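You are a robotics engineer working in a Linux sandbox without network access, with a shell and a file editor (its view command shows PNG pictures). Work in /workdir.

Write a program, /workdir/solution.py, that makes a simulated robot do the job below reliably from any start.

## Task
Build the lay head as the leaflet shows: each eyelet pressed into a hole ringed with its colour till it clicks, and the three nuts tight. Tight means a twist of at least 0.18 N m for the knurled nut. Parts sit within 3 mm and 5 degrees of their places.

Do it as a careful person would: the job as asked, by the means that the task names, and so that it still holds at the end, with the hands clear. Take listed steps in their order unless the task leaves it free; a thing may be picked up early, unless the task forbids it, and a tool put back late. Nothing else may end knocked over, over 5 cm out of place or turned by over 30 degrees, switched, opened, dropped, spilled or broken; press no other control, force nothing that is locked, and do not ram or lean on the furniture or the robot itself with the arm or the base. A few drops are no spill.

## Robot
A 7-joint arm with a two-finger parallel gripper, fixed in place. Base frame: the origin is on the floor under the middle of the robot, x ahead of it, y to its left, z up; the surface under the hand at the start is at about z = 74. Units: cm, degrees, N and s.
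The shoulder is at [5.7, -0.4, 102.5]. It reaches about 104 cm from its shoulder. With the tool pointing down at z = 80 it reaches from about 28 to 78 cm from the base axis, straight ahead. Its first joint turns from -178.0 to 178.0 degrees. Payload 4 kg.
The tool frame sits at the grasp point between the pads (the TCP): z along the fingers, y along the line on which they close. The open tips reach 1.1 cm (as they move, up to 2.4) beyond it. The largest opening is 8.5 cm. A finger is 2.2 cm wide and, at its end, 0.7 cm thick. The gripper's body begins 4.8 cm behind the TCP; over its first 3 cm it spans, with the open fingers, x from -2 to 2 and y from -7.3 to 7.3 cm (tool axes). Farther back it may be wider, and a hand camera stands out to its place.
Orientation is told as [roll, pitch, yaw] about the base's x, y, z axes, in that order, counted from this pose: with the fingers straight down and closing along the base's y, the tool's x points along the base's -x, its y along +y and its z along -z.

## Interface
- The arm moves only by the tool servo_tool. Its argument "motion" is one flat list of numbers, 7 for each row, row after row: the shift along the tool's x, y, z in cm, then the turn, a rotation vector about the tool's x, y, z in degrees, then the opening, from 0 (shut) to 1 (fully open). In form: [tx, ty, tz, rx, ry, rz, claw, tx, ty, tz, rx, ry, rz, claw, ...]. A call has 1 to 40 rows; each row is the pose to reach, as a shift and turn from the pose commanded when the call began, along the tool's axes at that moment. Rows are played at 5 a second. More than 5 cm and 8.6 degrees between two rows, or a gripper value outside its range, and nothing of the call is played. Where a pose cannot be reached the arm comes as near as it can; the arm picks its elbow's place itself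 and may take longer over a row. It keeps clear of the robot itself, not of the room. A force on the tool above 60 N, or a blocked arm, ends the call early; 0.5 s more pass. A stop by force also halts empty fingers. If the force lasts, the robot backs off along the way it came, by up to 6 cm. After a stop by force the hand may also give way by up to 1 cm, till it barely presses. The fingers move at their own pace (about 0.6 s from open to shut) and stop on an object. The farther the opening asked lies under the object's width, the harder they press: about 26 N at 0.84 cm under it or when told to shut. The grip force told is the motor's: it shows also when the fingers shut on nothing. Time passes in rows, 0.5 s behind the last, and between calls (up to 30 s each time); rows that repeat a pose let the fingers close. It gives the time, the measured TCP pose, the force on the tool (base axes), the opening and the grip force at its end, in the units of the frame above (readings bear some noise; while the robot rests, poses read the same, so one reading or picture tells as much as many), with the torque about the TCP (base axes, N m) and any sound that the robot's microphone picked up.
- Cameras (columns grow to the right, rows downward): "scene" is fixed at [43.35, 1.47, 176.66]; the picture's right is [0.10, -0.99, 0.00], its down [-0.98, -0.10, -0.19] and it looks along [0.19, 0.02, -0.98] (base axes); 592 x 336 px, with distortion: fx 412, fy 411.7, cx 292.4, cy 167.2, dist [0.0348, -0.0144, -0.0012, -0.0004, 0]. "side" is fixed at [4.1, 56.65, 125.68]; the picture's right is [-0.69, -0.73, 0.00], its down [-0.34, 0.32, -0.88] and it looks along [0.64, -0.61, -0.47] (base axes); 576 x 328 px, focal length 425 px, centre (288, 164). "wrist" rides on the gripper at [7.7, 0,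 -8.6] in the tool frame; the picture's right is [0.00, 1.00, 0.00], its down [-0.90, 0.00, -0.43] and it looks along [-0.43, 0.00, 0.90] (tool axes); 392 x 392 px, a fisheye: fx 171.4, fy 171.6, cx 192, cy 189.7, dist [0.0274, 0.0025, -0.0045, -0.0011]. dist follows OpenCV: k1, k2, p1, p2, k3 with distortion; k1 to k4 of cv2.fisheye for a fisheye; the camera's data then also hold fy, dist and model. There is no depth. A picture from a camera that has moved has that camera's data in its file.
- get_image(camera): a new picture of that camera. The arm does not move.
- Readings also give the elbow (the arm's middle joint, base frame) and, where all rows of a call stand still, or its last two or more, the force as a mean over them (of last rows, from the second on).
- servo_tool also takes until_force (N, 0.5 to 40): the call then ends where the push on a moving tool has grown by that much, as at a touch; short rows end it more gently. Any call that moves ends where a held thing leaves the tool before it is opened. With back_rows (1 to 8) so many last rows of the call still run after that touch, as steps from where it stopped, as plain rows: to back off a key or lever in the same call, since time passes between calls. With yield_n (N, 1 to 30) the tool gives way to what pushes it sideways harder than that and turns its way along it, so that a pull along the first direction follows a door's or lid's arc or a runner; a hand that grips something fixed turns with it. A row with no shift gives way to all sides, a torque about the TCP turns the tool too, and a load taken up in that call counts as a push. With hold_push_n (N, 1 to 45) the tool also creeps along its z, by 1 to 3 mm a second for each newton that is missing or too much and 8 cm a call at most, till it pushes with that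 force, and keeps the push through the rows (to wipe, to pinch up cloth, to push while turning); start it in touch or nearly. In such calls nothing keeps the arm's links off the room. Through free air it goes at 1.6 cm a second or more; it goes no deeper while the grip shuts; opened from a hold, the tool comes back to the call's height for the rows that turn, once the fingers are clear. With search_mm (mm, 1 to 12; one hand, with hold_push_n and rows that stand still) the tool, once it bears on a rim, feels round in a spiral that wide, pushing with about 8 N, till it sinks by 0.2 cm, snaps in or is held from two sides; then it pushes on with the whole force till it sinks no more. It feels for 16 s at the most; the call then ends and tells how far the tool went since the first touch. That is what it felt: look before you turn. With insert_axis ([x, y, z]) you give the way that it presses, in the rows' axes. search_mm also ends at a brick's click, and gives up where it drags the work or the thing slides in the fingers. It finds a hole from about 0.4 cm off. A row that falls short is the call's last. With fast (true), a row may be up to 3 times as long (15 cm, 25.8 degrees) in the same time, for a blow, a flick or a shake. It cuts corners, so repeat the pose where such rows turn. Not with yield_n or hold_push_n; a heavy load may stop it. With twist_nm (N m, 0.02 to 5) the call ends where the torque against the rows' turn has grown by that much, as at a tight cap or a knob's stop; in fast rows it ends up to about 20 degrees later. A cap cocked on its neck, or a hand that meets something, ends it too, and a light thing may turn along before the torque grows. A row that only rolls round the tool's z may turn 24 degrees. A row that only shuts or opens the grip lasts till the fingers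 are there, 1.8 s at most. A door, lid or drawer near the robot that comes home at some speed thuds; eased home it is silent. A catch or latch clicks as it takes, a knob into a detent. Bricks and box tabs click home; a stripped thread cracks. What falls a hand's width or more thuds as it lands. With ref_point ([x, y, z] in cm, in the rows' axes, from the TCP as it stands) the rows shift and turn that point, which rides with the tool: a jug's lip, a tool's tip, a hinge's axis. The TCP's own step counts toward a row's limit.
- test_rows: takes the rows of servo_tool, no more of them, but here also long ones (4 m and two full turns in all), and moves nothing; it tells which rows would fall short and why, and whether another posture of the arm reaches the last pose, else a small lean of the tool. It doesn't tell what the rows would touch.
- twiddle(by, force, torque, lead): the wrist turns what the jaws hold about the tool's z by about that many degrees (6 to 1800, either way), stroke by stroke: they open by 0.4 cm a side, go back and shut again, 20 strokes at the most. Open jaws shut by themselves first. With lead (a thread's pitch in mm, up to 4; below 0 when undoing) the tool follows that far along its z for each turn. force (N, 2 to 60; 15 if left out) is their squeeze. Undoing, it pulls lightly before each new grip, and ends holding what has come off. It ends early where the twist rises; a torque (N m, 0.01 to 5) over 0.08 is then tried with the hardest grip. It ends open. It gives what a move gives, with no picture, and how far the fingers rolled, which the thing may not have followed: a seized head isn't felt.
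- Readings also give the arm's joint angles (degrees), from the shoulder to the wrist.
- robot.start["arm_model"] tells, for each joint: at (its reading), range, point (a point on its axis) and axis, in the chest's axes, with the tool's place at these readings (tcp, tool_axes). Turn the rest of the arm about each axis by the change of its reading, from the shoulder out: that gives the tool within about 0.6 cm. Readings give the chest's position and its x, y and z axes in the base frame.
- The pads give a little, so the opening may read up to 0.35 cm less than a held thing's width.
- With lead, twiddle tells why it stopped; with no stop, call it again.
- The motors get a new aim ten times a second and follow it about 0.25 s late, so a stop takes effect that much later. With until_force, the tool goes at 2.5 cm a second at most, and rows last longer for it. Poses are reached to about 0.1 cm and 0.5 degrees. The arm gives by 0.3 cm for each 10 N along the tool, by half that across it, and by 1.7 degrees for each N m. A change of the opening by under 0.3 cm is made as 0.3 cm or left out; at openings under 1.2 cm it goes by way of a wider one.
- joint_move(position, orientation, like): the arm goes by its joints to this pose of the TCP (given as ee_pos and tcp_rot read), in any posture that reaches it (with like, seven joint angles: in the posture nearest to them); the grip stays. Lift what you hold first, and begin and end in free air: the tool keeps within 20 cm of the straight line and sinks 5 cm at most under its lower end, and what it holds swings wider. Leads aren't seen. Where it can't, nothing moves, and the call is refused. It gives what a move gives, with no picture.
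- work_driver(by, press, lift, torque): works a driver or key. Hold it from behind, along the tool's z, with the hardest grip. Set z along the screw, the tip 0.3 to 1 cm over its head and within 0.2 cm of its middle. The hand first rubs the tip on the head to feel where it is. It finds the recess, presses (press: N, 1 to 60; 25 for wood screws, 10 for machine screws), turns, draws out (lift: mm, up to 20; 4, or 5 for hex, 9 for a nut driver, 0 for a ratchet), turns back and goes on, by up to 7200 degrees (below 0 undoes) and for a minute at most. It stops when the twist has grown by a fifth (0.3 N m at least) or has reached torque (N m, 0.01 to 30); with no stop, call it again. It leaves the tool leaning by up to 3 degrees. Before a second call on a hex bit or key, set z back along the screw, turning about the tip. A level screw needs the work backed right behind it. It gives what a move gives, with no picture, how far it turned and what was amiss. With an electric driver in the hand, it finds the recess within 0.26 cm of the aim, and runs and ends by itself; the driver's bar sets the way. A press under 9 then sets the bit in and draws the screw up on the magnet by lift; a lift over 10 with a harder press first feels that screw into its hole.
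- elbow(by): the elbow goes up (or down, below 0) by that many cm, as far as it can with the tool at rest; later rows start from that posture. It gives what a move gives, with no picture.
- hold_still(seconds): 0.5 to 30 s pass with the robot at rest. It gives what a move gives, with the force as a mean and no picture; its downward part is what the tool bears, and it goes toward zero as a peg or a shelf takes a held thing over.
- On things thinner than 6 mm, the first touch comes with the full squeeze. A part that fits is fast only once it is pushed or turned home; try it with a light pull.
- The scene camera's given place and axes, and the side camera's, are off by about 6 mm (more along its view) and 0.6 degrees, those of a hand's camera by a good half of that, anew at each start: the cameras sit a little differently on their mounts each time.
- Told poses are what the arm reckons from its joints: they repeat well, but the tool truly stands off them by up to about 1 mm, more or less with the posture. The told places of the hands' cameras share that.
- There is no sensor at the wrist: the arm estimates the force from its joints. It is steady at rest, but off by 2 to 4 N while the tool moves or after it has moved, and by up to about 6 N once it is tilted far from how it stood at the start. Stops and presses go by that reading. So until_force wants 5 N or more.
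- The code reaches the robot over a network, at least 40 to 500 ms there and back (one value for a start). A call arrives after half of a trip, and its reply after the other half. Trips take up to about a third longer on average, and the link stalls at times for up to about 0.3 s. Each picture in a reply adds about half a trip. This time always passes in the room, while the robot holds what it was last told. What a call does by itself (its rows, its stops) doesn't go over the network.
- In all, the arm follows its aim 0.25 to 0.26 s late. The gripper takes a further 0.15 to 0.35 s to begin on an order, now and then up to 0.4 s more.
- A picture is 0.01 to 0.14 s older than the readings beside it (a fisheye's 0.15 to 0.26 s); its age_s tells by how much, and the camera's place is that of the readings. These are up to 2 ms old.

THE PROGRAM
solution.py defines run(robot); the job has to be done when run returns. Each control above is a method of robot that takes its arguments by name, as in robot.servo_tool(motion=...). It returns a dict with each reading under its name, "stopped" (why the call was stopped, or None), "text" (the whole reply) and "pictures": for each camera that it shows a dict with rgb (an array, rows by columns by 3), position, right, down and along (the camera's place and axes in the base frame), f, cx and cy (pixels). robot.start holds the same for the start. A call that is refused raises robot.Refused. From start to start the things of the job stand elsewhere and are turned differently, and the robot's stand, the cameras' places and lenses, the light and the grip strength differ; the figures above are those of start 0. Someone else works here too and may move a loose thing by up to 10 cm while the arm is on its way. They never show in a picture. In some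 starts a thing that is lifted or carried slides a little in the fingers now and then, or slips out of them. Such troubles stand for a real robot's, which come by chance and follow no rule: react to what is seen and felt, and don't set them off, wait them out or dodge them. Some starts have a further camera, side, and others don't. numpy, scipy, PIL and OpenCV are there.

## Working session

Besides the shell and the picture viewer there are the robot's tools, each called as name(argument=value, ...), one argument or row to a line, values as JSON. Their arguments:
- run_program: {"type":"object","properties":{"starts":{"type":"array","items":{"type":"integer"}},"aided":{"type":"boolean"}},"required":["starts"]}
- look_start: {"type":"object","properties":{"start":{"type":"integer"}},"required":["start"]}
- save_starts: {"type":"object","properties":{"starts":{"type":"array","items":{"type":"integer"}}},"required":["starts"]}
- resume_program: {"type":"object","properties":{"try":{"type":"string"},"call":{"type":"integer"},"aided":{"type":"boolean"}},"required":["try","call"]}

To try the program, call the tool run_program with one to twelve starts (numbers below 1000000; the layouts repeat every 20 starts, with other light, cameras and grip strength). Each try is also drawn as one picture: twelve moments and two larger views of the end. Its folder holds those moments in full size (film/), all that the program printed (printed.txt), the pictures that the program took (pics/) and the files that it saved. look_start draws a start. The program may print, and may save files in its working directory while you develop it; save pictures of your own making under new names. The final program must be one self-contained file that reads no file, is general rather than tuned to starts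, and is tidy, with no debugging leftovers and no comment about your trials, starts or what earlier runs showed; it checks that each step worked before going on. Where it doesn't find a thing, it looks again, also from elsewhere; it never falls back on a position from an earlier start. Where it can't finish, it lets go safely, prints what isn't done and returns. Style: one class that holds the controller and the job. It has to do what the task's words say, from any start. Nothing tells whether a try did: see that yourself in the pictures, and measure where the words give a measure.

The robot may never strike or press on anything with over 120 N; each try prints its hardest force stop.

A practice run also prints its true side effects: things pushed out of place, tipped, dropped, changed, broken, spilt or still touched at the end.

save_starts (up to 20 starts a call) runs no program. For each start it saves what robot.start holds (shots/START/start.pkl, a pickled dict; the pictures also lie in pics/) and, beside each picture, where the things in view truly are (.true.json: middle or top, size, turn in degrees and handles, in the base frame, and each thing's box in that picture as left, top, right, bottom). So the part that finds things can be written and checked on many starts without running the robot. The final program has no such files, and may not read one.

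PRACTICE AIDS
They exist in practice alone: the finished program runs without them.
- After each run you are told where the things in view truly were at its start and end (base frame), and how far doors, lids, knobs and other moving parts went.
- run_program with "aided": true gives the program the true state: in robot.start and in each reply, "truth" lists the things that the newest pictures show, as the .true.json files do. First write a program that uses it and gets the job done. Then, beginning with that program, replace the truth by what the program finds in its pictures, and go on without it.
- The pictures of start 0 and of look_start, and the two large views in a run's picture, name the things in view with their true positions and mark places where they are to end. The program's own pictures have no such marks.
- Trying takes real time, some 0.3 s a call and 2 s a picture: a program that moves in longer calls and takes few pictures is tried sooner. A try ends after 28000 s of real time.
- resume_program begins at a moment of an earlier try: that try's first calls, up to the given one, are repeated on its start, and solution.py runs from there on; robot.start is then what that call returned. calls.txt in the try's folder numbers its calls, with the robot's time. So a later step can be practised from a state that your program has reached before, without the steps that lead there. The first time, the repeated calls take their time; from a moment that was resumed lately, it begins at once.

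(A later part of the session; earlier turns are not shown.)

```bash
cd /workdir; sed -n 1,420p dev/p3_ctrl.py
```

```text
# ---------------------------------------------------------------- the controller and the job

class LayHeadBuilder:
    """Takes the arm through the leaflet's steps and checks each by sight, touch or sound."""

    def __init__(self, robot):
        self.robot = robot
        self.sounds = ""
        self.read(robot.start)
        self.aim, self.stance = self.tool, stance_of(self.tool, 0)
        self.opening = FULL_GAP
        self.mount = np.zeros(6)
        self.table = TABLE_LEVEL
        self.plate = None
        self.colours = []                              # of the rings, hole by hole
        self.fitted = []                               # (kind, seat in the plate's frame)
        self.stock = []                                # the loose parts seen: kind, pose, quality
        self.held = None
        self.left_at = None                            # where the part in hand was dropped or set down
        self.bumps = []                                # spheres where the fingers met something unseen

    # ------------------------------------------------------------ moving

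    def read(self, reply):
        self.reply, self.gap = reply, reply["finger_gap"]
        rotation = Rotation.from_euler("xyz", reply["tcp_rot"], degrees=True).as_matrix() @ FINGERS_DOWN
        self.tool = np.array(reply["ee_pos"], float), rotation
        self.sounds += str(reply.get("heard") or "")

    def resync(self, turned=0.0):
        """Takes the measured pose for the commanded one, after a call that moved the arm by itself."""
        self.aim, self.stance = self.tool, stance_of(self.tool, self.stance[3] + turned)

    def move(self, *path, gap=None, step=4.0, rest=0, **options):
        """Moves through stances on straight lines. Returns whether a force ended the move."""
        self.opening = self.opening if gap is None else min(gap, FULL_GAP)
        stances = [self.stance]
        for goal in path:
            change = goal - stances[-1]
            count = int(np.ceil(max(np.linalg.norm(change[:3]) / step, np.linalg.norm(change[3:]) / 7, 1)))
            stances += list(np.linspace(stances[-1], goal, count + 1)[1:])
        stances += stances[-1:] * rest
        for first in range(1, len(stances), 24):
            leg = stances[first:first + 24]
            rows = [[*relative(self.aim, stance[:3]),
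                     *Rotation.from_matrix(self.aim[1].T @ hand_rotation(*stance[3:])).as_rotvec(degrees=True),
                     self.opening / FULL_GAP] for stance in leg]
            parts = int(np.linalg.norm(rows[0][3:6]) // 8) + 1
            rows[:1] = [[*np.multiply(rows[0][:6], count / parts), rows[0][6]] for count in range(1, parts + 1)]
            self.read(self.robot.servo_tool(motion=np.ravel(rows).tolist(), **options))
            if any(name.startswith("out of reach") for name in self.reply):
                self.resync()
                raise RuntimeError("the arm fell short")
            stop = self.reply["stopped"] or ""
            if "row's line" in stop and "until_force" in options:
                along = leg[-1] - self.stance
                self.stance = self.stance + along * ((self.tool[0] - self.stance[:3]) @ along[:3]
                                                     / (along[:3] @ along[:3]))
                self.aim = pose_of(self.stance)
            elif stop or "hold_push_n" in options:
                self.resync()
            else:
                self.stance, self.aim = leg[-1], pose_of(leg[-1])
            self.check_held()
            if stop:
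                return True
        return False

    def check_held(self):
        if self.held and self.gap < self.held.gap - 0.3:
            self.held, self.left_at = None, self.tool[0]
            raise RuntimeError("the part slipped out of the fingers")

    def clear_level(self):
        """The height of the TCP at which the fingers and what they hold pass over the work."""
        below = 2.6
        if self.held:
            below = max(below, self.held.grasp[0][2] + PARTS[self.held.kind].height)
        return self.table + PLATE_HEIGHT + STUD_HEIGHT + 2.2 + below

    def travel(self, goal, gap=None):
        """Goes up, across and down to a stance."""
        level = self.clear_level()
        up, over = (within_reach(raised(stance, max(level - stance[2], 0))) for stance in (self.stance, goal))
        path = [up, up] * bool(up[2] > self.stance[2] + 0.3) + [over] + [over, goal] * bool(over[2] > goal[2])
        if self.move(*path, gap=gap, step=3.0 if self.held else 4.0, rest=1):
            raise RuntimeError("the way was blocked: " + self.reply["stopped"])

    def take_work_posture(self):
        """Flips the wrist, high over the near edge of the table."""
        for place in ([44, 8, 106], [48, 0, 104], [44, -10, 108], [40, 20, 104], [40, -20, 104], [52, 4, 100]):
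            try:
                self.read(self.robot.joint_move(position=place, orientation=[0, 0, 0], like=WORK_POSTURE))
            except self.robot.Refused:
                continue
            self.resync()
            return
        raise RuntimeError("the arm cannot take its working posture")

    # ------------------------------------------------------------ looking

    def look(self):
        """A picture from the hand at rest; the commanded pose is also drawn towards the measured one."""
        self.read(self.robot.hold_still(seconds=0.5))
        self.check_held()
        drift, twist = compose(inverse(self.aim), self.tool)
        if np.linalg.norm(drift) > 0.17 or Rotation.from_matrix(twist).magnitude() > np.radians(0.6):
            self.resync()
        drift = 0.25 * (self.tool[0] - self.aim[0])
        self.stance, self.aim = self.stance + np.r_[drift, 0, 0], (self.aim[0] + drift, self.aim[1])
        picture = self.robot.get_image(camera="wrist")["pictures"]["wrist"]
        return make_view(picture, self.tool, self.gap, self.mount)

    def views_of_table(self, near):
        """Pictures from a fan of viewpoints over the table, beginning with those nearest to a point."""
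        for radius, tilt, bearings in ((62, 12, range(-36, 37, 18)), (70, 24, range(-27, 28, 18)),
                                       (46, 0, range(-45, 46, 30)), (62, 12, (-54, 54))):
            for angle in sorted(bearings, key=lambda angle: abs(angle - bearing(near))):
                x, y, _ = SHOULDER + polar(radius, angle)
                self.travel(within_reach(np.array([x, y, self.table + 18, angle, tilt])),
                            gap=None if self.held else FULL_GAP)
                yield self.look()

    def solids(self):
        """What stands on the plate or hangs over it, as cylinders in the plate's frame."""
        solids = [(*polar(*stud)[:2], 0, STUD_HEIGHT, STUD_RADIUS + 0.2) for stud in STUDS]
        parts = [(kind, seat) for kind, seat in self.fitted if kind not in EYELETS]
        if self.held:
            parts.append((self.held.kind, compose(inverse(self.plate), self.held_pose())))
        for kind, pose in parts:
            solids += [(*top[:2], top[2] - height, top[2], radius + 0.15)
                       for top, radius, height in cylinders(kind, pose)]
        return solids

    def fit_plate(self, view, pose, freedom=(0.5, 0.5, 0, 0, 0, 2), search=2):
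        filled = [(kind, seat) for kind, seat in self.fitted if kind in EYELETS]
        solids = self.solids()
        return fit_edges([view], lambda eye: plate_model(eye, filled, solids), pose, freedom, search)

    def detect_plate(self, view, freedom=(1, 1, 0, 0, 0, 4)):
        """The best fit of the plate anywhere in a picture."""
        thirds = (0, 120, 240) if self.fitted else (0,)
        fits = [self.fit_plate(view, (centre, turn([0, 0, third]) @ rotation), freedom, search=3)
                for centre, rotation in find_plate(view, self.table + PLATE_HEIGHT) for third in thirds]
        return max(fits, key=lambda fit: fit.quality, default=SimpleNamespace(quality=0))

    def over_plate(self, height, yaw=0.0):
        return within_reach(np.array([*(self.plate[0] + height * UP), yaw, 0.0]))

    def search_plate(self, freedom=(1, 1, 0, 0, 0, 4)):
        """Looks over the table until the plate shows, and then again from right above it."""
        for view in self.views_of_table(self.plate[0] if self.plate else polar(60, 0)):
            rough = self.detect_plate(view, freedom)
            if rough.quality > 0.3:
                self.plate = self.plate or rough.pose
                self.travel(within_reach(np.array([*rough.pose[0][:2] + [2, 0], self.table + 17, 0, 0])))
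                fit = self.detect_plate(self.look(), freedom)
                if fit.quality > 0.7:
                    self.plate = (np.r_[fit.pose[0][:2], self.table + PLATE_HEIGHT], turn([0, 0, heading(fit.pose[1])]))
                    return
        raise RuntimeError("the lay plate is not to be seen")

    def measure_table(self):
        """Touches the middle of the plate with shut fingers."""
        yaw = wrapped(heading(self.plate[1]), 60)
        self.travel(self.over_plate(12, yaw), gap=0)
        touching = self.over_plate(tip_length(0), yaw)
        if self.move(raised(touching, 1.2), step=0.5, until_force=8) \
                or not self.move(raised(touching, -1.5), step=0.2, until_force=6):
            raise RuntimeError("the plate was not where it was seen")
        self.move(raised(self.stance, -0.3), rest=1)
        level = self.tool[0][2] - tip_length(0)
        self.table, self.plate[0][2] = level - PLATE_HEIGHT, level

    def calibrate(self):
        """Finds the camera's true mount from pictures of the plate all round, and reads the rings."""
        views, fits = [], []
        for aside, height, yaw in ((0, 11.5, -100), (-6, 18, -50), (8, 11.5, 0), (-8, 11.5, 0),
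                                   (6, 18, 50), (0, 11.5, 100)):
            self.travel(self.over_plate(height, yaw) + [0, aside, 0, 0, 0], gap=FULL_GAP)
            views.append(self.look())
        for freedom, search in (((1, 1, 0.5, 1, 1, 2), 9), ((0.1, 0.1, 0.1, 0.2, 0.2, 0.3), 0)):
            fits = [self.fit_plate(view, self.plate, freedom, search) for view in views]
            if min(fit.quality for fit in fits) < 0.7:
                raise RuntimeError("the plate did not stay in sight")
            mount, self.plate, error = adjust_mount(fits, self.plate)
        if error > 0.2:
            raise RuntimeError("the pictures of the plate disagree")
        self.mount = mount
        self.colours = ring_kinds(views, self.plate)

    def prepare(self):
        self.search_plate(freedom=(1, 1, 0.5, 1, 1, 4))
        self.measure_table()
        self.calibrate()
        for view in islice(self.views_of_table(polar(60, -90)), 5):
            self.notice(view)

    def track_plate(self, view):
        """Brings the plate's pose up to date. Returns how far the plate has moved."""
        before = self.plate
        fit = self.fit_plate(view, self.plate)
        if fit.quality < 0.7:
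            fit = self.detect_plate(view)
        if fit.quality > 0.7:
            self.plate = fit.pose
        else:
            self.search_plate()
        return level_distance(apply(before, polar(9, [0, 120, 240])), apply(self.plate, polar(9, [0, 120, 240]))).max()

    def notice(self, view):
        """Brings the stock up to date: what shows beside the plate is added, what fails to show is dropped."""
        seen = [item for item in find_stored_parts(view, self.table)
                if level_distance(on_level(view.eye, item.pose[0], self.plate[0][2]), self.plate[0]) > PLATE_RADIUS]
        for old in self.stock[:]:
            again = next((item for item in seen if same_part(item, old)), None)
            if again:
                again.sightings += old.sightings
            if again or (level_distance(old.pose[0], view.eye) < 0.6 * (view.eye[2] - old.pose[0][2])
                         and in_sight(view, old.pose[0] + polar(2.0, np.arange(0, 360, 45))).all()):
                self.forget(old)
        self.stock += seen

    def forget(self, item):
        self.stock = [other for other in self.stock if other is not item]

    def find(self, kind):
        """A loose part of a kind: the surest and handiest that is known, else the first that shows, else None."""
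        views = self.views_of_table(self.tool[0])
        while not any(item.kind == kind for item in self.stock):
            view = next(views, None)
            if view is None:
                return None
            self.notice(view)
        return max((item for item in self.stock if item.kind == kind),
                   key=lambda item: min(item.sightings, 2) - 0.01 * level_distance(item.pose[0], SHOULDER))

    # ------------------------------------------------------------ planning grasps

    def known_things(self, without=None):
        """The studs, the fitted parts and the stock, as upright cylinders (top, radius, height)."""
        posts = [(apply(self.plate, polar(*stud, STUD_HEIGHT)), STUD_RADIUS, STUD_HEIGHT) for stud in STUDS]
        for kind, seat in self.fitted:
            posts += cylinders(kind, compose(self.plate, seat))
        for item in self.stock:
            if item is not without and item.sightings > 1:
                posts += cylinders(item.kind, item.pose)
        return posts

    def obstacles(self, near, without=None):
        """Spheres that stand for the things round a point."""
        posts = self.known_things(without)
        if level_distance(near, self.plate[0]) > PLATE_RADIUS:
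            posts += [(top, 0.6, PLATE_HEIGHT) for top in self.plate[0] + polar(PLATE_RADIUS - 0.6, np.arange(0, 360, 6))]
        return np.vstack([[0, 0, 0, 0], *self.bumps] + [post(top, radius, height) for top, radius, height in posts
                                                        if 0.5 < level_distance(top, near) < 16])

    def best_stance(self, kind, grasp, top, yaws, rise, obstacles):
        """Of these yaws, the stance at a part's top with room for the fingers, in reach up to a rise above."""
        best, best_merit = None, -np.inf
        for yaw in yaws:
            stance = holding_stance(grasp, top, yaw)
            if reach(raised(stance, rise)) < (FULL_REACH if kind == "nut" else EASY_REACH):
                room = hand_clearance(pose_of(stance), 2 * PARTS[kind].radius + 1.2, obstacles)
                merit = min(room, 0.8) - 0.004 * abs(yaw - bearing(top))
                if room > 0.1 and merit > best_merit:
                    best, best_merit = stance, merit
        return best

    def placing_stance(self, kind, grasp, seat):
        top = apply(self.plate, seat[0])
        yaws = range(30 if kind == "nut" else -90, 91, 5)
        if kind == "carrier":
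            yaws = [wrapped(heading(self.plate[1]) - grasp_angles(grasp)[1], 120) + third for third in (-120, 0, 120)]
            yaws = [yaw for yaw in yaws if abs(yaw) < 100]
        rise = STUD_HEIGHT + 0.7 + PARTS[kind].height - PARTS[kind].seat
        obstacles = self.obstacles(top)
        if kind in ("nut", "die"):
            obstacles = obstacles[obstacles[:, 2] > top[2] - 1.0]
        return self.best_stance(kind, grasp, top, yaws, rise, np.vstack([[0, 0, 0, 0], obstacles]))

    def picking_stance(self, item, seat):
        """The least tilted stance in which an upright part can be both taken and fitted, or None."""
        obstacles = self.obstacles(item.pose[0], without=item)
        yaws = range(-90, 91, 5)
        if item.kind == "carrier":
            yaws = wrapped(heading(item.pose[1]), 60) + np.array([-60, 0, 60])
        for tilt in range(0, 39, 2):
            stance = self.best_stance(item.kind, plan_grasp(item.kind, tilt), item.pose[0], yaws, 4, obstacles)
            if stance is not None:
                grasp = plan_grasp(item.kind, tilt, heading(item.pose[1]) - stance[3])
                if self.placing_stance(item.kind, grasp, seat) is not None:
                    return stance
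        return None

    def turning_plan(self, item):
        """Of the ways to take a part that lies anyhow, the one with room that turns it up best."""
        kind, (top, rotation) = item.kind, item.pose
        poses = [item.pose] + [(top - PARTS[kind].height * rotation[:, 2], rotation * [1, -1, -1])] * (kind in STEEL)
        middle = apply(item.pose, -PARTS[kind].height / 2 * UP)
        obstacles = self.obstacles(middle, without=item)
        obstacles = obstacles[(obstacles[:, 2] > lowest(kind, item.pose) + 0.15) | (obstacles[:, 3] == 0)]
        best, best_merit = None, -np.inf
        for pose, yaw, tilt in product(poses, bearing(top) + np.arange(-120, 151, 6), range(LEAST_TILT, 37, 4)):
            plan = plan_turn(kind, pose, yaw, tilt)
            tool = pose_of(plan.stance)
            if LEAST_REACH < reach(raised(plan.stance, 5)) < EASY_REACH > level_distance(apply(tool, LENS), SHOULDER):
                room = hand_clearance(tool, plan.width + 0.9, obstacles)
                merit = 4 * min(room, 0.1) + min(room, 0.5) - plan.left / 60 - (tilt / 80) ** 2 - (plan.last / 200) ** 2
                if merit > best_merit:
                    best, best_merit = plan, merit
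        if best is None:
            raise RuntimeError(f"the {kind} lies out of reach")
        return best

    # ------------------------------------------------------------ taking and placing

    def held_pose(self):
        return compose(self.tool, self.held.grasp)

    def track_held(self, view):
        """Brings the held part's pose up to date, if it has slid in the fingers."""
        fit = fit_in_fingers(view, self.held.kind, self.held_pose())
        if fit.quality > 0.65 and abs(fit.pose[0][2] - self.held_pose()[0][2]) > 0.14:
            self.held.grasp = compose(inverse(self.tool), fit.pose)

    def hover(self, item, seat):
        """Brings the open fingers high over an upright part. Returns whether there is room to take it."""
        stance = self.picking_stance(item, seat)
        if stance is not None:
            self.travel(within_reach(raised(stance, max(self.clear_level() - stance[2], 5))),
                        gap=2 * PARTS[item.kind].radius + 1.2)
        return stance is not None

    def spot(self, kind, seat):
        """Hovers over a part of the stock that is still where it was seen. Returns it with the picture, or None."""
        for _ in range(10):
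            item = self.find(kind)
            if item is None:
                return None
            if not self.hover(item, seat):
                self.forget(item)
                return self.retrieve(kind, seat, [item.pose[0]])
            view = self.look()
            self.notice(view)
            self.forget(item)
            again = next((new for new in self.stock if same_part(new, item)), None)
            if again:
                return again, view
        return None

    def close_in(self, item, view, seat):
        """Looks at a part again from close by. Returns the stance that takes it."""
        kind, stance = item.kind, self.picking_stance(item, seat)
        self.forget(item)
        self.left_at = item.pose[0]
        if stance is None:
            raise RuntimeError(f"there is no room to take the {kind}")
        self.move(within_reach(raised(stance, min(6, self.stance[2] - stance[2]))), rest=1)
        if self.move(raised(stance, PARTS[kind].grip + 1.2), step=1.0, rest=1, until_force=10):
            self.bumped(kind)
        close, turns = self.look(), (0, 0, 2 * (kind == "carrier"))
        both = fit_part([view, close], kind, item.pose, (0.5, 0.5, 0.5, *turns), search=3)
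        if both.quality > 0.7 and abs(both.pose[0][2] - item.pose[0][2]) > 0.45:
            item.pose = both.pose
        fit = fit_part([close], kind, item.pose, (0.3, 0.3, 0, *turns), search=2)
        if fit.quality < 0.6:
            raise RuntimeError(f"the {kind} is not where it was seen")
        item.pose = fit.pose
        return holding_stance(plan_grasp(kind, stance[4]), item.pose[0], stance[3])

    def bumped(self, kind):
        """Marks the places of the finger tips as taken, so that the next try comes another way."""
        self.bumps += [[*apply(self.tool, [0, side * (self.gap / 2 + 0.7), tip_length(self.gap)]), 0.3] for side in (-1, 1)]
        raise RuntimeError(f"the fingers met something beside the {kind}")

    def take(self, kind, seat):
        """Takes the part that was left lying, else one from the stock, else one from wherever it lies."""
        part = PARTS[kind]
        found = (self.left_at is not None and self.retrieve(kind, seat, [self.left_at])
                 or self.spot(kind, seat) or self.retrieve(kind, seat, self.search_points()))
        if not found:
            raise LookupError(f"no {kind} is to be seen")
        item, view = found
        stance = self.close_in(item, view, seat)
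        self.move(raised(stance, part.grip + 0.6))
        self.move(stance, step=0.4, until_force=6)
        if self.tool[0][2] > stance[2] + 0.3:
            self.bumped(kind)
        self.move(self.stance, gap=0, rest=3)
        if abs(self.gap - 2 * part.radius) > 0.25:
            raise RuntimeError(f"the fingers did not shut on the {kind}")
        position, rotation = compose(inverse(self.tool), item.pose)
        self.lift(kind, (position * [1, 0, 1], plan_grasp(kind, stance[4], heading(item.pose[1]) - stance[3])[1]))

    def lift(self, kind, grasp):
        self.held, self.left_at, self.bumps = SimpleNamespace(kind=kind, gap=self.gap, grasp=grasp), None, []
        self.move(raised(self.stance, 2.5), step=0.6)

    def ease(self):
        """Stops pushing or pulling."""
        if abs(self.tool[0][2] - self.stance[2]) > 0.1:
            self.move(raised(self.stance, self.tool[0][2] - self.stance[2]))

    def release(self):
        """Opens the fingers a little and draws them up clear of the part."""
        part, self.held = PARTS[self.held.kind], None
        self.ease()
        self.move(self.stance, gap=self.gap + 1.1, rest=2)
        self.move(raised(self.stance, part.grip + 1.0), step=1.0)

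    def height_over(self, seat):
        return self.held_pose()[0][2] - apply(self.plate, seat[0])[2]

    def line_up(self, seat):
        """Brings the held part to just above its hole or stud. Returns the stance that seats it."""
        kind = self.held.kind
        for _ in range(5):
            stance = self.placing_stance(kind, self.held.grasp, seat)
```

```bash
cd /workdir; sed -n 420,700p dev/p3_ctrl.py; cat dev/tail_log.py; cat dev/x_drop2.py; cat dev/t10.py; cat dev/ed.py; cat dev/lg.sh; cat dev/sum.py
```

```text
            stance = self.placing_stance(kind, self.held.grasp, seat)
            if stance is None:
                raise RuntimeError(f"there is no room to fit the {kind}")
            self.travel(within_reach(raised(stance, self.clear_level() - stance[2])))
            for rise in (PARTS[kind].entry + 0.7, None):
                view = self.look()
                self.track_held(view)
                if self.track_plate(view) > 0.5:
                    break
                yaw = stance[3]
                if kind == "carrier":
                    yaw += wrapped(heading(self.plate[1]) - grasp_angles(self.held.grasp)[1] - yaw, 120)
                stance = holding_stance(self.held.grasp, apply(self.plate, seat[0]), yaw)
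                if rise is None:
                    return stance
                self.move(within_reach(raised(stance, self.stance[2] - stance[2] - 1)))
                if self.move(raised(stance, rise), step=1.0, rest=1, until_force=10):
                    break
        raise RuntimeError(f"the {kind} cannot be lined up")

    def lower(self, stance, seat, rest_on=0.0):
        """Lowers the held part until it bears. Returns how far above its seat that is."""
        self.move(raised(stance, PARTS[self.held.kind].entry + 0.4))
        self.move(raised(stance, PARTS[self.held.kind].entry - 0.4), step=0.15, until_force=7) \
            or self.move(raised(stance, rest_on - 0.5), step=0.3, until_force=7)
        return self.height_over(seat)

    def feel_in(self, seat):
        """Feels round with a part that bears on a rim. Returns how far above its seat it ends."""
        self.move(self.stance, rest=3, hold_push_n=9, search_mm=5, insert_axis=(-self.aim[1][2]).tolist())
        return self.height_over(seat)

    def insert(self, kind, seat, deep_enough):
        """Takes a part and lowers it into its hole or on its stud, to within deep_enough of its seat."""
        if not self.held:
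            self.take(kind, seat)
        self.sounds = ""
        stance = self.line_up(seat)
        left = self.lower(stance, seat)
        if left > deep_enough:
            self.feel_in(seat)
            self.move(raised(self.stance, -self.height_over(seat) - 0.5), step=0.3, until_force=7)
            left = self.height_over(seat)
        if left > deep_enough and not self.clicked():
            raise RuntimeError(f"the {kind} stops {left:.1f} cm above its seat")

    # ------------------------------------------------------------ getting a dropped part back

    def look_round(self, point):
        """Three slanting pictures of a point, from all round it."""
        centre = SHOULDER + polar(min(level_distance(point, SHOULDER), 66), bearing(point))
        views = []
        for yaw in bearing(point) + np.array([105, 0, -105]) * (1 if self.stance[3] > bearing(point) else -1):
            x, y, _ = centre - polar(3.0, yaw)
            self.travel(within_reach(np.array([x, y, self.clear_level(), yaw, -12.0])), gap=FULL_GAP)
            views.append(self.look())
        return views

    def search_points(self):
        """Points that cover the table within reach, the nearest to the plate first; then points between them."""
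        rings = [[SHOULDER + polar(radius, angle) for radius, angles in grid for angle in angles] for grid in (
            [(66, range(-54, 55, 18)), (44, range(-52, 53, 26))], [(56, range(-50, 51, 20)), (66, range(-27, 28, 18))])]
        return [point for ring in rings for point in sorted(ring, key=lambda point: level_distance(point, self.plate[0]))]

    def locate(self, kind, points):
        """A part that lies anyhow near one of the points, seen from right round it, or None."""
        def strays(point):
            return find_strays(self.look_round(point), kind, self.plate[0], self.known_things())

        for point in points:
            for fit in strays(point):
                place = fit.pose[0]
                if level_distance(place, point) > 6:
                    fit = next((again for again in strays(place) if level_distance(again.pose[0], place) < 6), None)
                if fit:
                    return SimpleNamespace(kind=kind, pose=fit.pose, sightings=1)
        return None

    def retrieve(self, kind, seat, points):
        """Finds a stray part, stands it up if need be and hovers over it. Returns it with the picture, or None."""
        for _ in range(6):
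            self.left_at, item = None, self.locate(kind, points)
            if item is None:
                return None
            self.stock = [other for other in self.stock if level_distance(other.pose[0], item.pose[0]) > 1.5]
            self.left_at = item.pose[0]
            if lean(item.pose[1]) < (3 if kind == "carrier" else 12):
                item.pose = item.pose[0], turn([0, 0, heading(item.pose[1])])
                if self.hover(item, seat):
                    return item, self.look()
            self.turn_up(item)
            points = [self.left_at]
        raise RuntimeError(f"the {kind} does not stand up")

    def turn_up(self, item):
        """Takes a part as it lies and sets it down on the bare table, as upright as the hand can turn it."""
        kind, plan = item.kind, self.turning_plan(item)
        self.travel(within_reach(raised(plan.stance, max(self.clear_level() - plan.stance[2], 5))), gap=plan.width + 0.9)
        self.move(within_reach(raised(plan.stance, self.stance[2] - plan.stance[2] - 1)))
        if self.move(raised(plan.stance, 3), step=1.0, rest=1, until_force=10):
            self.bumped(kind)
        if self.move(raised(plan.stance, -0.5), step=0.3, until_force=6):
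            self.move(raised(self.stance, self.tool[0][2] - self.stance[2] + 0.1))
        if self.tool[0][2] > plan.stance[2] + max(plan.depth - 0.1, 0.4):
            self.bumped(kind)
        self.move(self.stance, gap=0, rest=3)
        if self.gap < 0.9:
            raise RuntimeError(f"the fingers did not shut on the {kind}")
        self.lift(kind, compose(inverse(self.tool), item.pose))
        self.set_down(plan.last)

    def set_down(self, tilt):
        """Sets the held part down on the bare table between the plate and the robot, with the hand at a tilt."""
        held = self.held
        point = self.plate[0] - polar(PLATE_RADIUS + 11, bearing(self.plate[0]))
        yaw = bearing(point) - (72 if tilt > 25 else 0)
        part = compose((np.zeros(3), hand_rotation(yaw, tilt)), held.grasp)
        stance = np.r_[point[:2] - part[0][:2], self.table - lowest(held.kind, part), yaw, tilt]
        high = raised(stance, self.clear_level() - stance[2])
        self.travel(np.r_[high[:4], self.stance[4]])
        self.travel(high)
        if not self.move(raised(stance, 2.0), step=1.0, until_force=12):
            self.move(raised(stance, -2.0), step=0.2, until_force=6)
        self.release()
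        self.left_at = point
        self.move(high, step=2.0)
        self.travel(high * [1, 1, 1, 1, 0])
        self.take_work_posture()

    # ------------------------------------------------------------ the steps

    def clicked(self):
        return self.sounds.rfind("snap") > self.sounds.rfind("pop")

    def push(self, force):
        """Presses straight down from a touch, by as much as the arm gives under that force."""
        self.move(raised(self.stance, -force / STIFFNESS), step=0.25, rest=2)

    def press_home(self, seat):
        """Presses on an eyelet with the shut fingers, ever harder, until it clicks."""
        for force in (36, 52):
            self.move(self.stance, gap=0, rest=2)
            self.move(raised(self.stance, -3), step=0.3, until_force=6)
            self.push(force)
            self.ease()
            if self.clicked():
                return
        raise RuntimeError("the eyelet did not click")

    def fit_eyelet(self, kind, seat):
        self.persist(self.insert, kind, seat, 0.35)
        self.push(20)
        self.release()
        if not self.clicked():
            self.press_home(seat)

    def fit_loose(self, kind, seat):
        self.persist(self.insert, kind, seat, 0.6)
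        self.release()

    def start_nut(self, kind, seat):
        """Sets a nut on its stud, gives it a third of a turn and tries it with a light pull."""
        if not self.held:
            self.take(kind, seat)
        entry = PARTS[kind].entry
        if abs(self.lower(self.line_up(seat), seat, rest_on=entry) - entry) > 0.4:
            raise RuntimeError("the nut does not rest on its stud")
        self.move(raised(self.stance, -0.3))
        self.move(self.stance + [0, 0, -0.05, -120, 0], rest=1)
        level = self.tool[0][2]
        self.move(raised(self.stance, 0.65), rest=2)
        if self.tool[0][2] > level + 0.17:
            raise RuntimeError("the nut did not catch its thread")
        self.ease()

    def bears_twist(self):
        """Whether the nut between the fingers stands up to a slow turn with the hardest grip."""
        self.move(self.stance * [1, 1, 1, 0, 0], gap=self.gap)
        self.move(self.stance, gap=0, rest=3)
        for torque in (NUT_TORQUE + 0.05, NUT_TORQUE - 0.05):
            if self.move(*[self.stance - [0, 0, 0, angle, 0] for angle in range(2, 31, 2)], twist_nm=torque):
                return True
        return False

    def tighten_nut(self):
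        """Runs a nut down, and makes sure with one slow turn that it bears the twist."""
        held, rolled = self.held, 0
        for _ in range(8):
            self.held, joint = None, self.reply["joint angles"][6]
            self.read(self.robot.twiddle(by=1800, force=15, torque=NUT_TORQUE, lead=NUT_PITCH))
            self.resync(turned=self.reply["joint angles"][6] - joint)
            rolled += self.reply["fingers rolled"]
            if (self.reply["stopped"] or rolled > 2200) and self.bears_twist():
                self.held = held
                self.release()
                return
        raise RuntimeError("the nut does not get tight")

    def fit_nut(self, kind, seat):
        self.persist(self.start_nut, kind, seat)
        self.tighten_nut()

    def steps(self):
        """The leaflet's steps in their order: (how, kind, seat in the plate's frame)."""
        steps = [(self.fit_eyelet, kind, hole) for kind in EYELETS
                 for hole, colour in zip(HOLES, self.colours) if colour == kind]
        steps += [(self.fit_loose, "spacer", stud) for stud in STUDS] + [(self.fit_loose, "carrier", (0, 0))]
        steps += [(self.fit_nut, "nut", stud) for stud in STUDS] + [(self.fit_loose, "die", (0, 0))]
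        return [(how, kind, (polar(*place, PARTS[kind].seat), np.eye(3))) for how, kind, place in steps]

    def persist(self, action, *arguments):
        """Does a step; when it goes wrong, draws back and tries again, every other time with a new grip."""
        for attempt in range(TRIES):
            try:
                if attempt:
                    self.draw_back()
                if self.held and attempt % 2 == 0:
                    self.set_down(grasp_angles(self.held.grasp)[0])
                return action(*arguments)
            except (RuntimeError, self.robot.Refused) as trouble:
                if attempt == TRIES - 1:
                    raise
                print(f"Trying again: {trouble}")

    def draw_back(self):
        if not self.held:
            self.move(self.stance, gap=self.gap + 1.0, rest=2)
        self.move(within_reach(raised(self.stance, max(self.clear_level() - self.stance[2], 0))), step=1.5)

    def build(self):
        self.take_work_posture()
        self.persist(self.prepare)
        for how, kind, seat in self.steps():
            how(kind, seat)
            self.fitted.append((kind, seat))
        self.travel(self.over_plate(18) + [-4, 0, 0, 0, 0], gap=FULL_GAP)
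        self.look()


def run(robot):
    LayHeadBuilder(robot).build()


# ---- dev logging
import pickle as _pk, time as _t, traceback as _tb
np.set_printoptions(suppress=True,precision=2,linewidth=250)
_L=open('short.log','w'); _S=dict(n=0,depth=0,truth=None,b=None,calls=0)
def log(*a): print(' '*_S['depth'],*a,file=_L,flush=True)
_SKIP=('time_s','ee_pos','tcp_rot','ft_force','moment','finger_gap','finger_force','stopped','text','pictures','truth','elbow','chest position','chest axes','joint angles',"joints allow a turn about the tool's z of",'arm_model','mean force')
def _r(x):
    if isinstance(x,SimpleNamespace):
        if hasattr(x,'quality'): return f"fit({_r(getattr(x,'pose',None))},q={x.quality:.2f},n={getattr(x,'count',0)})"
        if hasattr(x,'image'): return 'view'
        return '{'+','.join(f'{k}={_r(v)}' for k,v in vars(x).items())+'}'
    if isinstance(x,tuple) and len(x)==2 and getattr(x[1],'shape',0)==(3,3): return f"P({np.round(x[0],2)},{Rotation.from_matrix(x[1]).as_rotvec(degrees=True).round(1)})"
    if isinstance(x,(list,tuple)): return '['+','.join(_r(v) for v in x[:14])+']'
    if callable(x): return x.__name__
    if isinstance(x,dict): return ''
    if isinstance(x,float): return f'{x:.2f}'
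    return str(x)[:150]
class _Proxy:
    def __init__(s,r): s._r=r; s.start=r.start; s.Refused=r.Refused
    def __getattr__(s,name):
        f=getattr(s._r,name)
        def g(**kw):
            try: l=f(**kw)
            except s.Refused as e: log('REFUSED',name,e); raise
            _S['calls']+=1; b=_S['b']
            if name=='get_image':
                p=dict(l['pictures'][kw['camera']]); p['png']=cv2.imencode('.png',p.pop('rgb'))[1]
                _pk.dump(dict(p,ee=b.tool[0],R=b.tool[1],gap=b.gap,mount=b.mount,truth=l.get('truth'),plate=b.plate,held=b.held and vars(b.held),stock=[vars(i) for i in b.stock],fitted=b.fitted,table=b.table),open(f"v{_S['n']:03d}.pkl",'wb'))
                log(f"#{_S['calls']} PIC v{_S['n']:03d}"); _S['n']+=1; return l
            if name=='test_rows': log(l['text']); return l
            e=''
            if name=='servo_tool':
                e=np.array(l['ee_pos'])-apply(b.aim,kw['motion'][-7:-4])
            st=(l['stopped'] or '').replace('the force on the tool changed by as much as was asked; the commanded pose now lies on the row\'s line, as far along as the tool got','TOUCH')
            log(f"#{_S['calls']}",name[:5],l['time_s'],np.array(l['ee_pos']),l['tcp_rot'],'e',e,'F',l.get('mean force') or l['ft_force'],'Mz',l['moment'][2],'g',l['finger_gap'],l['finger_force'],'q',np.round(l['joint angles']).astype(int) if name!='hold_still' else '',{k:v for k,v in kw.items() if k not in('motion','seconds')} or '',st,{k:v for k,v in l.items() if k not in _SKIP and not k.startswith('stopped')} or '')
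            return l
        return g
def _wrap(name,f):
    def g(s,*a,**k):
        _S['b']=s; quiet=name in('turning_plan','fit_plate','track_held','detect_plate','height_over','track_plate','picking_stance','find')
        if not quiet: log('>',name,*[_r(x) for x in a],k or '')
        _S['depth']+=1
        try: out=f(s,*a,**k)
        except Exception as e:
            _S['depth']-=1; log('!',name,repr(e))
            if not isinstance(e,RuntimeError): log(_tb.format_exc())
            raise
        _S['depth']-=1
        if out is not None: log('<',name,_r(out))
        return out
    return g
for _n,_f in list(vars(LayHeadBuilder).items()):
    if callable(_f) and _n not in('__init__','read','resync','move','check_held','clear_level','look','solids','over_plate','held_pose','views_of_table','travel','obstacles','best_stance','placing_stance','steps','persist','build','clicked','forget','known_things','search_points'): setattr(LayHeadBuilder,_n,_wrap(_n,_f))
_run=run
def run(robot):
    try: _run(_Proxy(robot))
    except Exception as e: print('CRASH',repr(e)); log(_tb.format_exc())
    finally:
        b=_S['b']; log('END mount',b.mount,'plate',_r(b.plate),'table',b.table,b.colours,'cpu',_t.process_time())


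_line_up = LayHeadBuilder.line_up
_D = dict(armed=False, rng=None)


def line_up(b, seat):
    if _D['armed']:
        _D['armed'] = False
        kind = b.held.kind
        goal = b.placing_stance(kind, b.held.grasp, seat)
        level = b.clear_level()
        up = within_reach(raised(b.stance, level - b.stance[2]))
        goal = within_reach(raised(goal, level - goal[2]))
        n = int(max(np.ceil(np.linalg.norm((goal - up)[:3]) / 3), np.ceil(np.linalg.norm((goal - up)[3:]) / 7)))
        st = list(np.linspace(b.stance, up, 5)[1:]) + [up] + list(np.linspace(up, goal, n + 1)[1:]) + [goal] * 3
        k = int(_D['rng'].uniform(0, len(st) - 3))
        st = st[:k + 3]
        rows = [[*relative(b.aim, s[:3]), *Rotation.from_matrix(b.aim[1].T @ hand_rotation(*s[3:])).as_rotvec(degrees=True),
                 0 if i < k else min(1, (b.gap + 0.6) / FULL_GAP)] for i, s in enumerate(st)]
        b.held = None
        b.read(b.robot.servo_tool(motion=np.ravel(rows).tolist())); b.resync()
        b.left_at = b.tool[0]
        log('DROP', kind, b.tool[0], 'first view', _S['n'])
        raise RuntimeError('test drop')
    return _line_up(b, seat)


LayHeadBuilder.line_up = line_up


def run(robot):
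    b = LayHeadBuilder(robot)
    b.take_work_posture()
    b.persist(b.prepare)
    _D['rng'] = np.random.default_rng(int(b.plate[0][0] * 1000))
    import builtins
    globals()['print'] = lambda *a, **k: builtins.print(*a, **k) if k else None
    for how, kind, seat in b.steps():
        _D['armed'] = True
        try:
            how(kind, seat)
            b.fitted.append((kind, seat))
        except RuntimeError as e:
            builtins.print('SKIP', kind, e); log('SKIP', kind, e)
            if kind not in EYELETS and kind != 'nut':
                break
            b.draw_back()
            if b.held:
                b.set_down(0)
            b.left_at = None
    b.travel(b.over_plate(18) + [-4, 0, 0, 0, 0], gap=FULL_GAP)
    b.look()
exec(open('/workdir/dev/t9.py').read().split("if __name__=='__main__':\n  ims=[]\n  for a")[0])
from multiprocessing import Pool
def triples(r):
    last=0; kind=None
    for l in open(rundir(r)+'/short.log'):
        s=l.strip(); m=re.search(r'PIC v(\d+)',s)
        if m: last=int(m[1])
        if s.startswith('> locate'): kind=s.split()[2]
        if s.startswith('> look_round'): p=np.array(re.search(r'\[(.*?)\]',s)[1].split(),float)
        if s.startswith('< look_round'): yield r,last-2,kind,p
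def one(c):
    r,n,kind,p=c; views=[load(r,n+k) for k in range(3)]; b=builder(views[0].raw); known=b.known_things(); T=truths(views)
    if r.startswith('18'):
        before=truths([load(r,k) for k in range(n-5,n)])
        new=[t for t in T if t[0]==kind and not any(np.linalg.norm(t[1]-q[1])<0.3 for q in before)]
        known+=[(c+[0,0,PARTS[k].height/2],PARTS[k].radius+0.1,PARTS[k].height) for k,c,tl in T if not any(c is t[1] for t in new) and k!='carrier']
        if kind not in EYELETS: known+=[(apply(b.plate,polar(*h)),1.2,0.1) for h in HOLES]
    S=[t for t in T if t[0]==kind and level_distance(t[1],p)<18 and not any(level_distance(t[1],k[0])<0.7 for k in known)]
    t0=time.time(); f=next(find_strays(views,kind,b.plate[0],known),SimpleNamespace(pose=None,quality=0)); dt=time.time()-t0
    if f.pose is None or f.quality<0.45:
        return f'{r}:{n}:{kind} MISS q {f.quality:.2f} '+' '.join(f"{','.join(map(str,t[1]))} tilt {t[2]} off {level_distance(t[1],p):.0f}" for t in S) if S or kind=='nut' else ''
    c=apply(f.pose,-UP*PARTS[kind].height/2); t=min(S,key=lambda t:np.linalg.norm(t[1]-c),default=None); L=lean(f.pose[1])
    if t is None or np.linalg.norm(t[1]-c)>2: return f'{r}:{n}:{kind}:{",".join(map(str,c.round(1)))} ?    q {f.quality:.2f} lean {L:.0f} {dt:.0f}s'
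    e=min(abs(L-t[2]),abs(180-L-t[2]) if kind in STEEL else 999); ok=e<12 and (np.linalg.norm(t[1]-c)<0.45 or kind=='carrier')
    return f'{r}:{n}:{kind}:{",".join(map(str,t[1]))} {"ok  " if ok else "BAD "} q {f.quality:.2f} lean {L:.0f}/{t[2]} d {(c-t[1]).round(1)} off {level_distance(t[1],p):.0f} {dt:.0f}s'
if __name__=='__main__':
    cs=[]
    for r in sys.argv[1].split(','):
        cs+=[(r,n,k,p) for k,p,n in cases(r)] if r.startswith('18') else [c for c in triples(r) if r!='21_11' or c[1]<200 or 1060<c[1]<1140]
    if len(sys.argv)>2: cs=[c for c in cs if c[2] in sys.argv[2]]
    with Pool(2) as P: print('\n'.join(filter(None,P.map(one,cs,1))))
import re
class Src:
    def __init__(s,f): s.f='/workdir/dev/'+f; s.t=open(s.f).read()
    def __enter__(s): return s
    def __exit__(s,e,*a):
        if e is None: open(s.f,'w').write(s.t)
    def method(s,name,new):
        a=s.t.index(f'    def {name}('); m=re.search(r'\n(    def |    # ---|\ndef run)',s.t[a+5:]); b=a+5+m.start()+1
        s.t=s.t[:a]+(new.strip('\n')+'\n\n' if new.strip() else '')+s.t[b:]
        s.t=s.t.replace('\n\n\n\ndef run','\n\n\ndef run')
    def func(s,name,new):
        a=s.t.index(f'\ndef {name}(')+1; m=re.search(r'\n(def |# ---|class )',s.t[a+4:]); b=a+4+m.start()+1 if m else len(s.t)
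        s.t=s.t[:a]+(new.strip('\n')+('\n\n\n' if m else '\n') if new.strip() else '')+s.t[b:]
    def rep(s,a,b):
        assert s.t.count(a)==1,(s.t.count(a),a); s.t=s.t.replace(a,b)
#!/bin/bash
# lg.sh rundir from-pattern occurrence nlines
L=$(ls -d /workdir/runs/$1*)/short.log
n=$(grep -n -- "$2" $L | sed -n "${3}p" | cut -d: -f1)
sed -n "$((n-${5:-0})),$((n+$4))p" $L | grep -v "hold_ " | sed 's/ q \[[^]]*\]//; s/stopped in row//; s/{.until_force.: \([0-9]*\)}/uf\1/; s/  */ /g; s/\[ /[/g; s/ \]/]/g' | cut -c1-${W:-210}
import sys,re
exec(open('/workdir/dev/t7.py').read().split("if __name__=='__main__':\n  ims")[0])
r=sys.argv[1]; last=0; kind=None; out=[]; nl=0
for i,l in enumerate(open(rundir(r)+'/short.log')):
    s=l.strip()
    m=re.search(r'PIC v(\d+)',s)
    if m: last=int(m[1])
    if s.startswith('DROP'): kind=s.split()[1]; out.append(f'L{i+1} '+s)
    elif s.startswith('> locate'): kind=s.split()[2]; first=last+1; pend=True
    elif s.startswith('< locate'):
        m=re.search(r'P\(\[(.*?)\],\[(.*?)\]',s); p=np.array(m[1].split(),float); R=turn(np.array(m[2].split(),float)); c=apply((p,R),[0,0,-PARTS[kind].height/2])
        T=[t for t in truths([load(r,last-k) for k in range(3)]) if t[0]==kind]; t=min(T,key=lambda t:np.linalg.norm(t[1]-c),default=None)
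        out.append(f'   v{first}-{last} found {c.round(1)} lean {lean(R):.0f}'+(f' | truth d {(c-t[1]).round(1)} tilt {t[2]}' if t and np.linalg.norm(t[1]-c)<3 else ' | no truth'))
    elif s.startswith('< turning_plan'): out.append('      plan '+re.sub(r'\s+',' ',s[15:]))
    elif s.startswith('!'):
        e=s.split(None,2)[2]
        if 'test drop' not in e and not (out and out[-1].endswith(e)): out.append(f'      L{i+1} v{last} {e}')
    elif s.startswith('SKIP') or 'Error' in s: out.append(s)
    elif 'crack' in s or 'shatter' in s: out.append(f'L{i+1} '+s[:200])
a,b=(int(x) for x in sys.argv[2:4]) if len(sys.argv)>2 else (0,999)
print('\n'.join(o.replace('RuntimeError','') for o in out[a:b])); print(len(out))
```

```bash
cd /workdir; ls; ls -d */ | head -50; cat dev/vt.py | head -80; cat dev/t9.py; cat dev/crop.py
```

```text
dev
pics
runs
shots
solution.py
start0
dev/
pics/
runs/
shots/
start0/
exec(open('/workdir/dev/p1_head.py').read()+open('/workdir/dev/p2_vision.py').read())
import pickle,time,glob,json,sys
np.set_printoptions(suppress=True,precision=2,linewidth=200)
def rundir(r):
    r=str(r).split('_'); return glob.glob(f'/workdir/runs/{int(r[0]):03d}_'+('start'+r[1] if len(r)>1 else '*'))[0]
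def load(f,n=None,mount=None):
    if n is not None: f=f'{rundir(f)}/v{n:03d}.pkl'
    p=pickle.load(open(f,'rb'))
    if 'png' in p: p['rgb']=cv2.imdecode(p['png'],1)
    v=make_view(p,(p['ee'],p['R']),p['gap'],p.get('mount') if mount is None else mount); v.raw=p; return v
def draw(view,items,centre=None,half=100,sc=3,label=''):
    c=np.array([195,195.]) if centre is None else np.round(project(view,centre))
    im=cv2.getRectSubPix(np.clip(view.image,0,255).astype(np.uint8),(2*half+1,2*half+1),(float(c[0]),float(c[1])))
    im=cv2.resize(im,None,fx=sc,fy=sc,interpolation=cv2.INTER_CUBIC)
    for model,pose in items:
        e,px,n=visible_edges(view,model,pose)
        if not len(e): continue
        o,f=match_edges(view,e,px,n,1.0)
        for q,ok in zip((px-c+half+0.5)*sc-0.5,f): cv2.circle(im,tuple(np.round(q).astype(int)),0 if sc<4 else 1,(0,255,0) if ok else (255,0,0),-1)
    cv2.putText(im,label,(3,12),0,0.4,(255,255,255),1); return im
def sheet(ims,cols,out='/tmp/a.png'):
    while len(ims)%cols: ims.append(ims[0]*0)
    cv2.imwrite(out,np.vstack([np.hstack(ims[i:i+cols]) for i in range(0,len(ims),cols)])[...,::-1])
pm=lambda k:(lambda eye:part_model(k,eye))
studs=[(*polar(*s)[:2],0,6.5,0.6) for s in STUDS]
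if __name__=='__main__':
    # vt.py run cols n n n
    sheet([draw(load(sys.argv[1],int(n)),[],half=195,sc=1,label=n) for n in sys.argv[3:]],int(sys.argv[2]))
exec(open('/workdir/dev/t7.py').read().split("if __name__=='__main__':\n  ims")[0]); exec(open('/workdir/dev/p3_ctrl.py').read())
def builder(raw):
    b=LayHeadBuilder.__new__(LayHeadBuilder); b.plate=raw['plate']; b.table=raw['table']; b.fitted=raw['fitted']; b.stock=[SimpleNamespace(**i) for i in raw.get('stock',[])]; b.bumps=[]; b.held=None
    return b
if __name__=='__main__':
  ims=[]
  for a in sys.argv[1:]:
    r,n,kind,c=a.split(':'); c=np.array(c.split(','),float); views=[load(r,int(n)+k) for k in range(3)]; b=builder(views[0].raw)
    centre=np.r_[np.mean([v.tool[0] for v in views],0)[:2],b.table]
    spots=stray_spots(views,kind,centre,b.known_things()); d=[np.linalg.norm(s-c) for s in spots]
    print(a,len(spots),np.round(d[:12],1))
    for i in np.argsort(d)[:1]:
        f=fit_stray(views,kind,spots[i],b.table); print('   ',spots[i],apply(f.pose,-UP*PARTS[kind].height/2),lean(f.pose[1]).round(),round(f.quality,2))
        mod=pm(kind) if kind=='carrier' or lean(f.pose[1])<1 else (lambda e:outline_model(kind,e))
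        ims+=[draw(v,[(mod,f.pose)],centre=c,half=28,sc=4,label=f'{n} {lean(f.pose[1]):.0f} {f.quality:.2f}') for v in views]
    for v in views:
        m=SimpleNamespace(**vars(v)); m.image=np.repeat(stray_mask(v,kind,b.known_things())[...,None]*255,3,2); ims.append(draw(m,[],centre=c,half=28,sc=4))
  sheet(ims,6)
exec(open('/workdir/dev/t7.py').read().split("if __name__=='__main__':\n  ims")[0])
# crop.py run:first:x,y,z[:half] ...
ims=[]
for a in sys.argv[1:]:
    r,n,c,*h=a.split(':'); c=np.array(c.split(','),float); h=int(h[0]) if h else 40
    views=[load(r,int(n)+k) for k in range(3)]
    print(a,[(t[0],t[1],t[2]) for t in truths(views) if level_distance(t[1],c)<h/7])
    ims+=[cv2.resize(draw(v,[],centre=c,half=h,sc=3,label=f'{r} {int(n)+k}'),(240,240),interpolation=cv2.INTER_AREA) for k,v in enumerate(views)]
sheet(ims,6)
```

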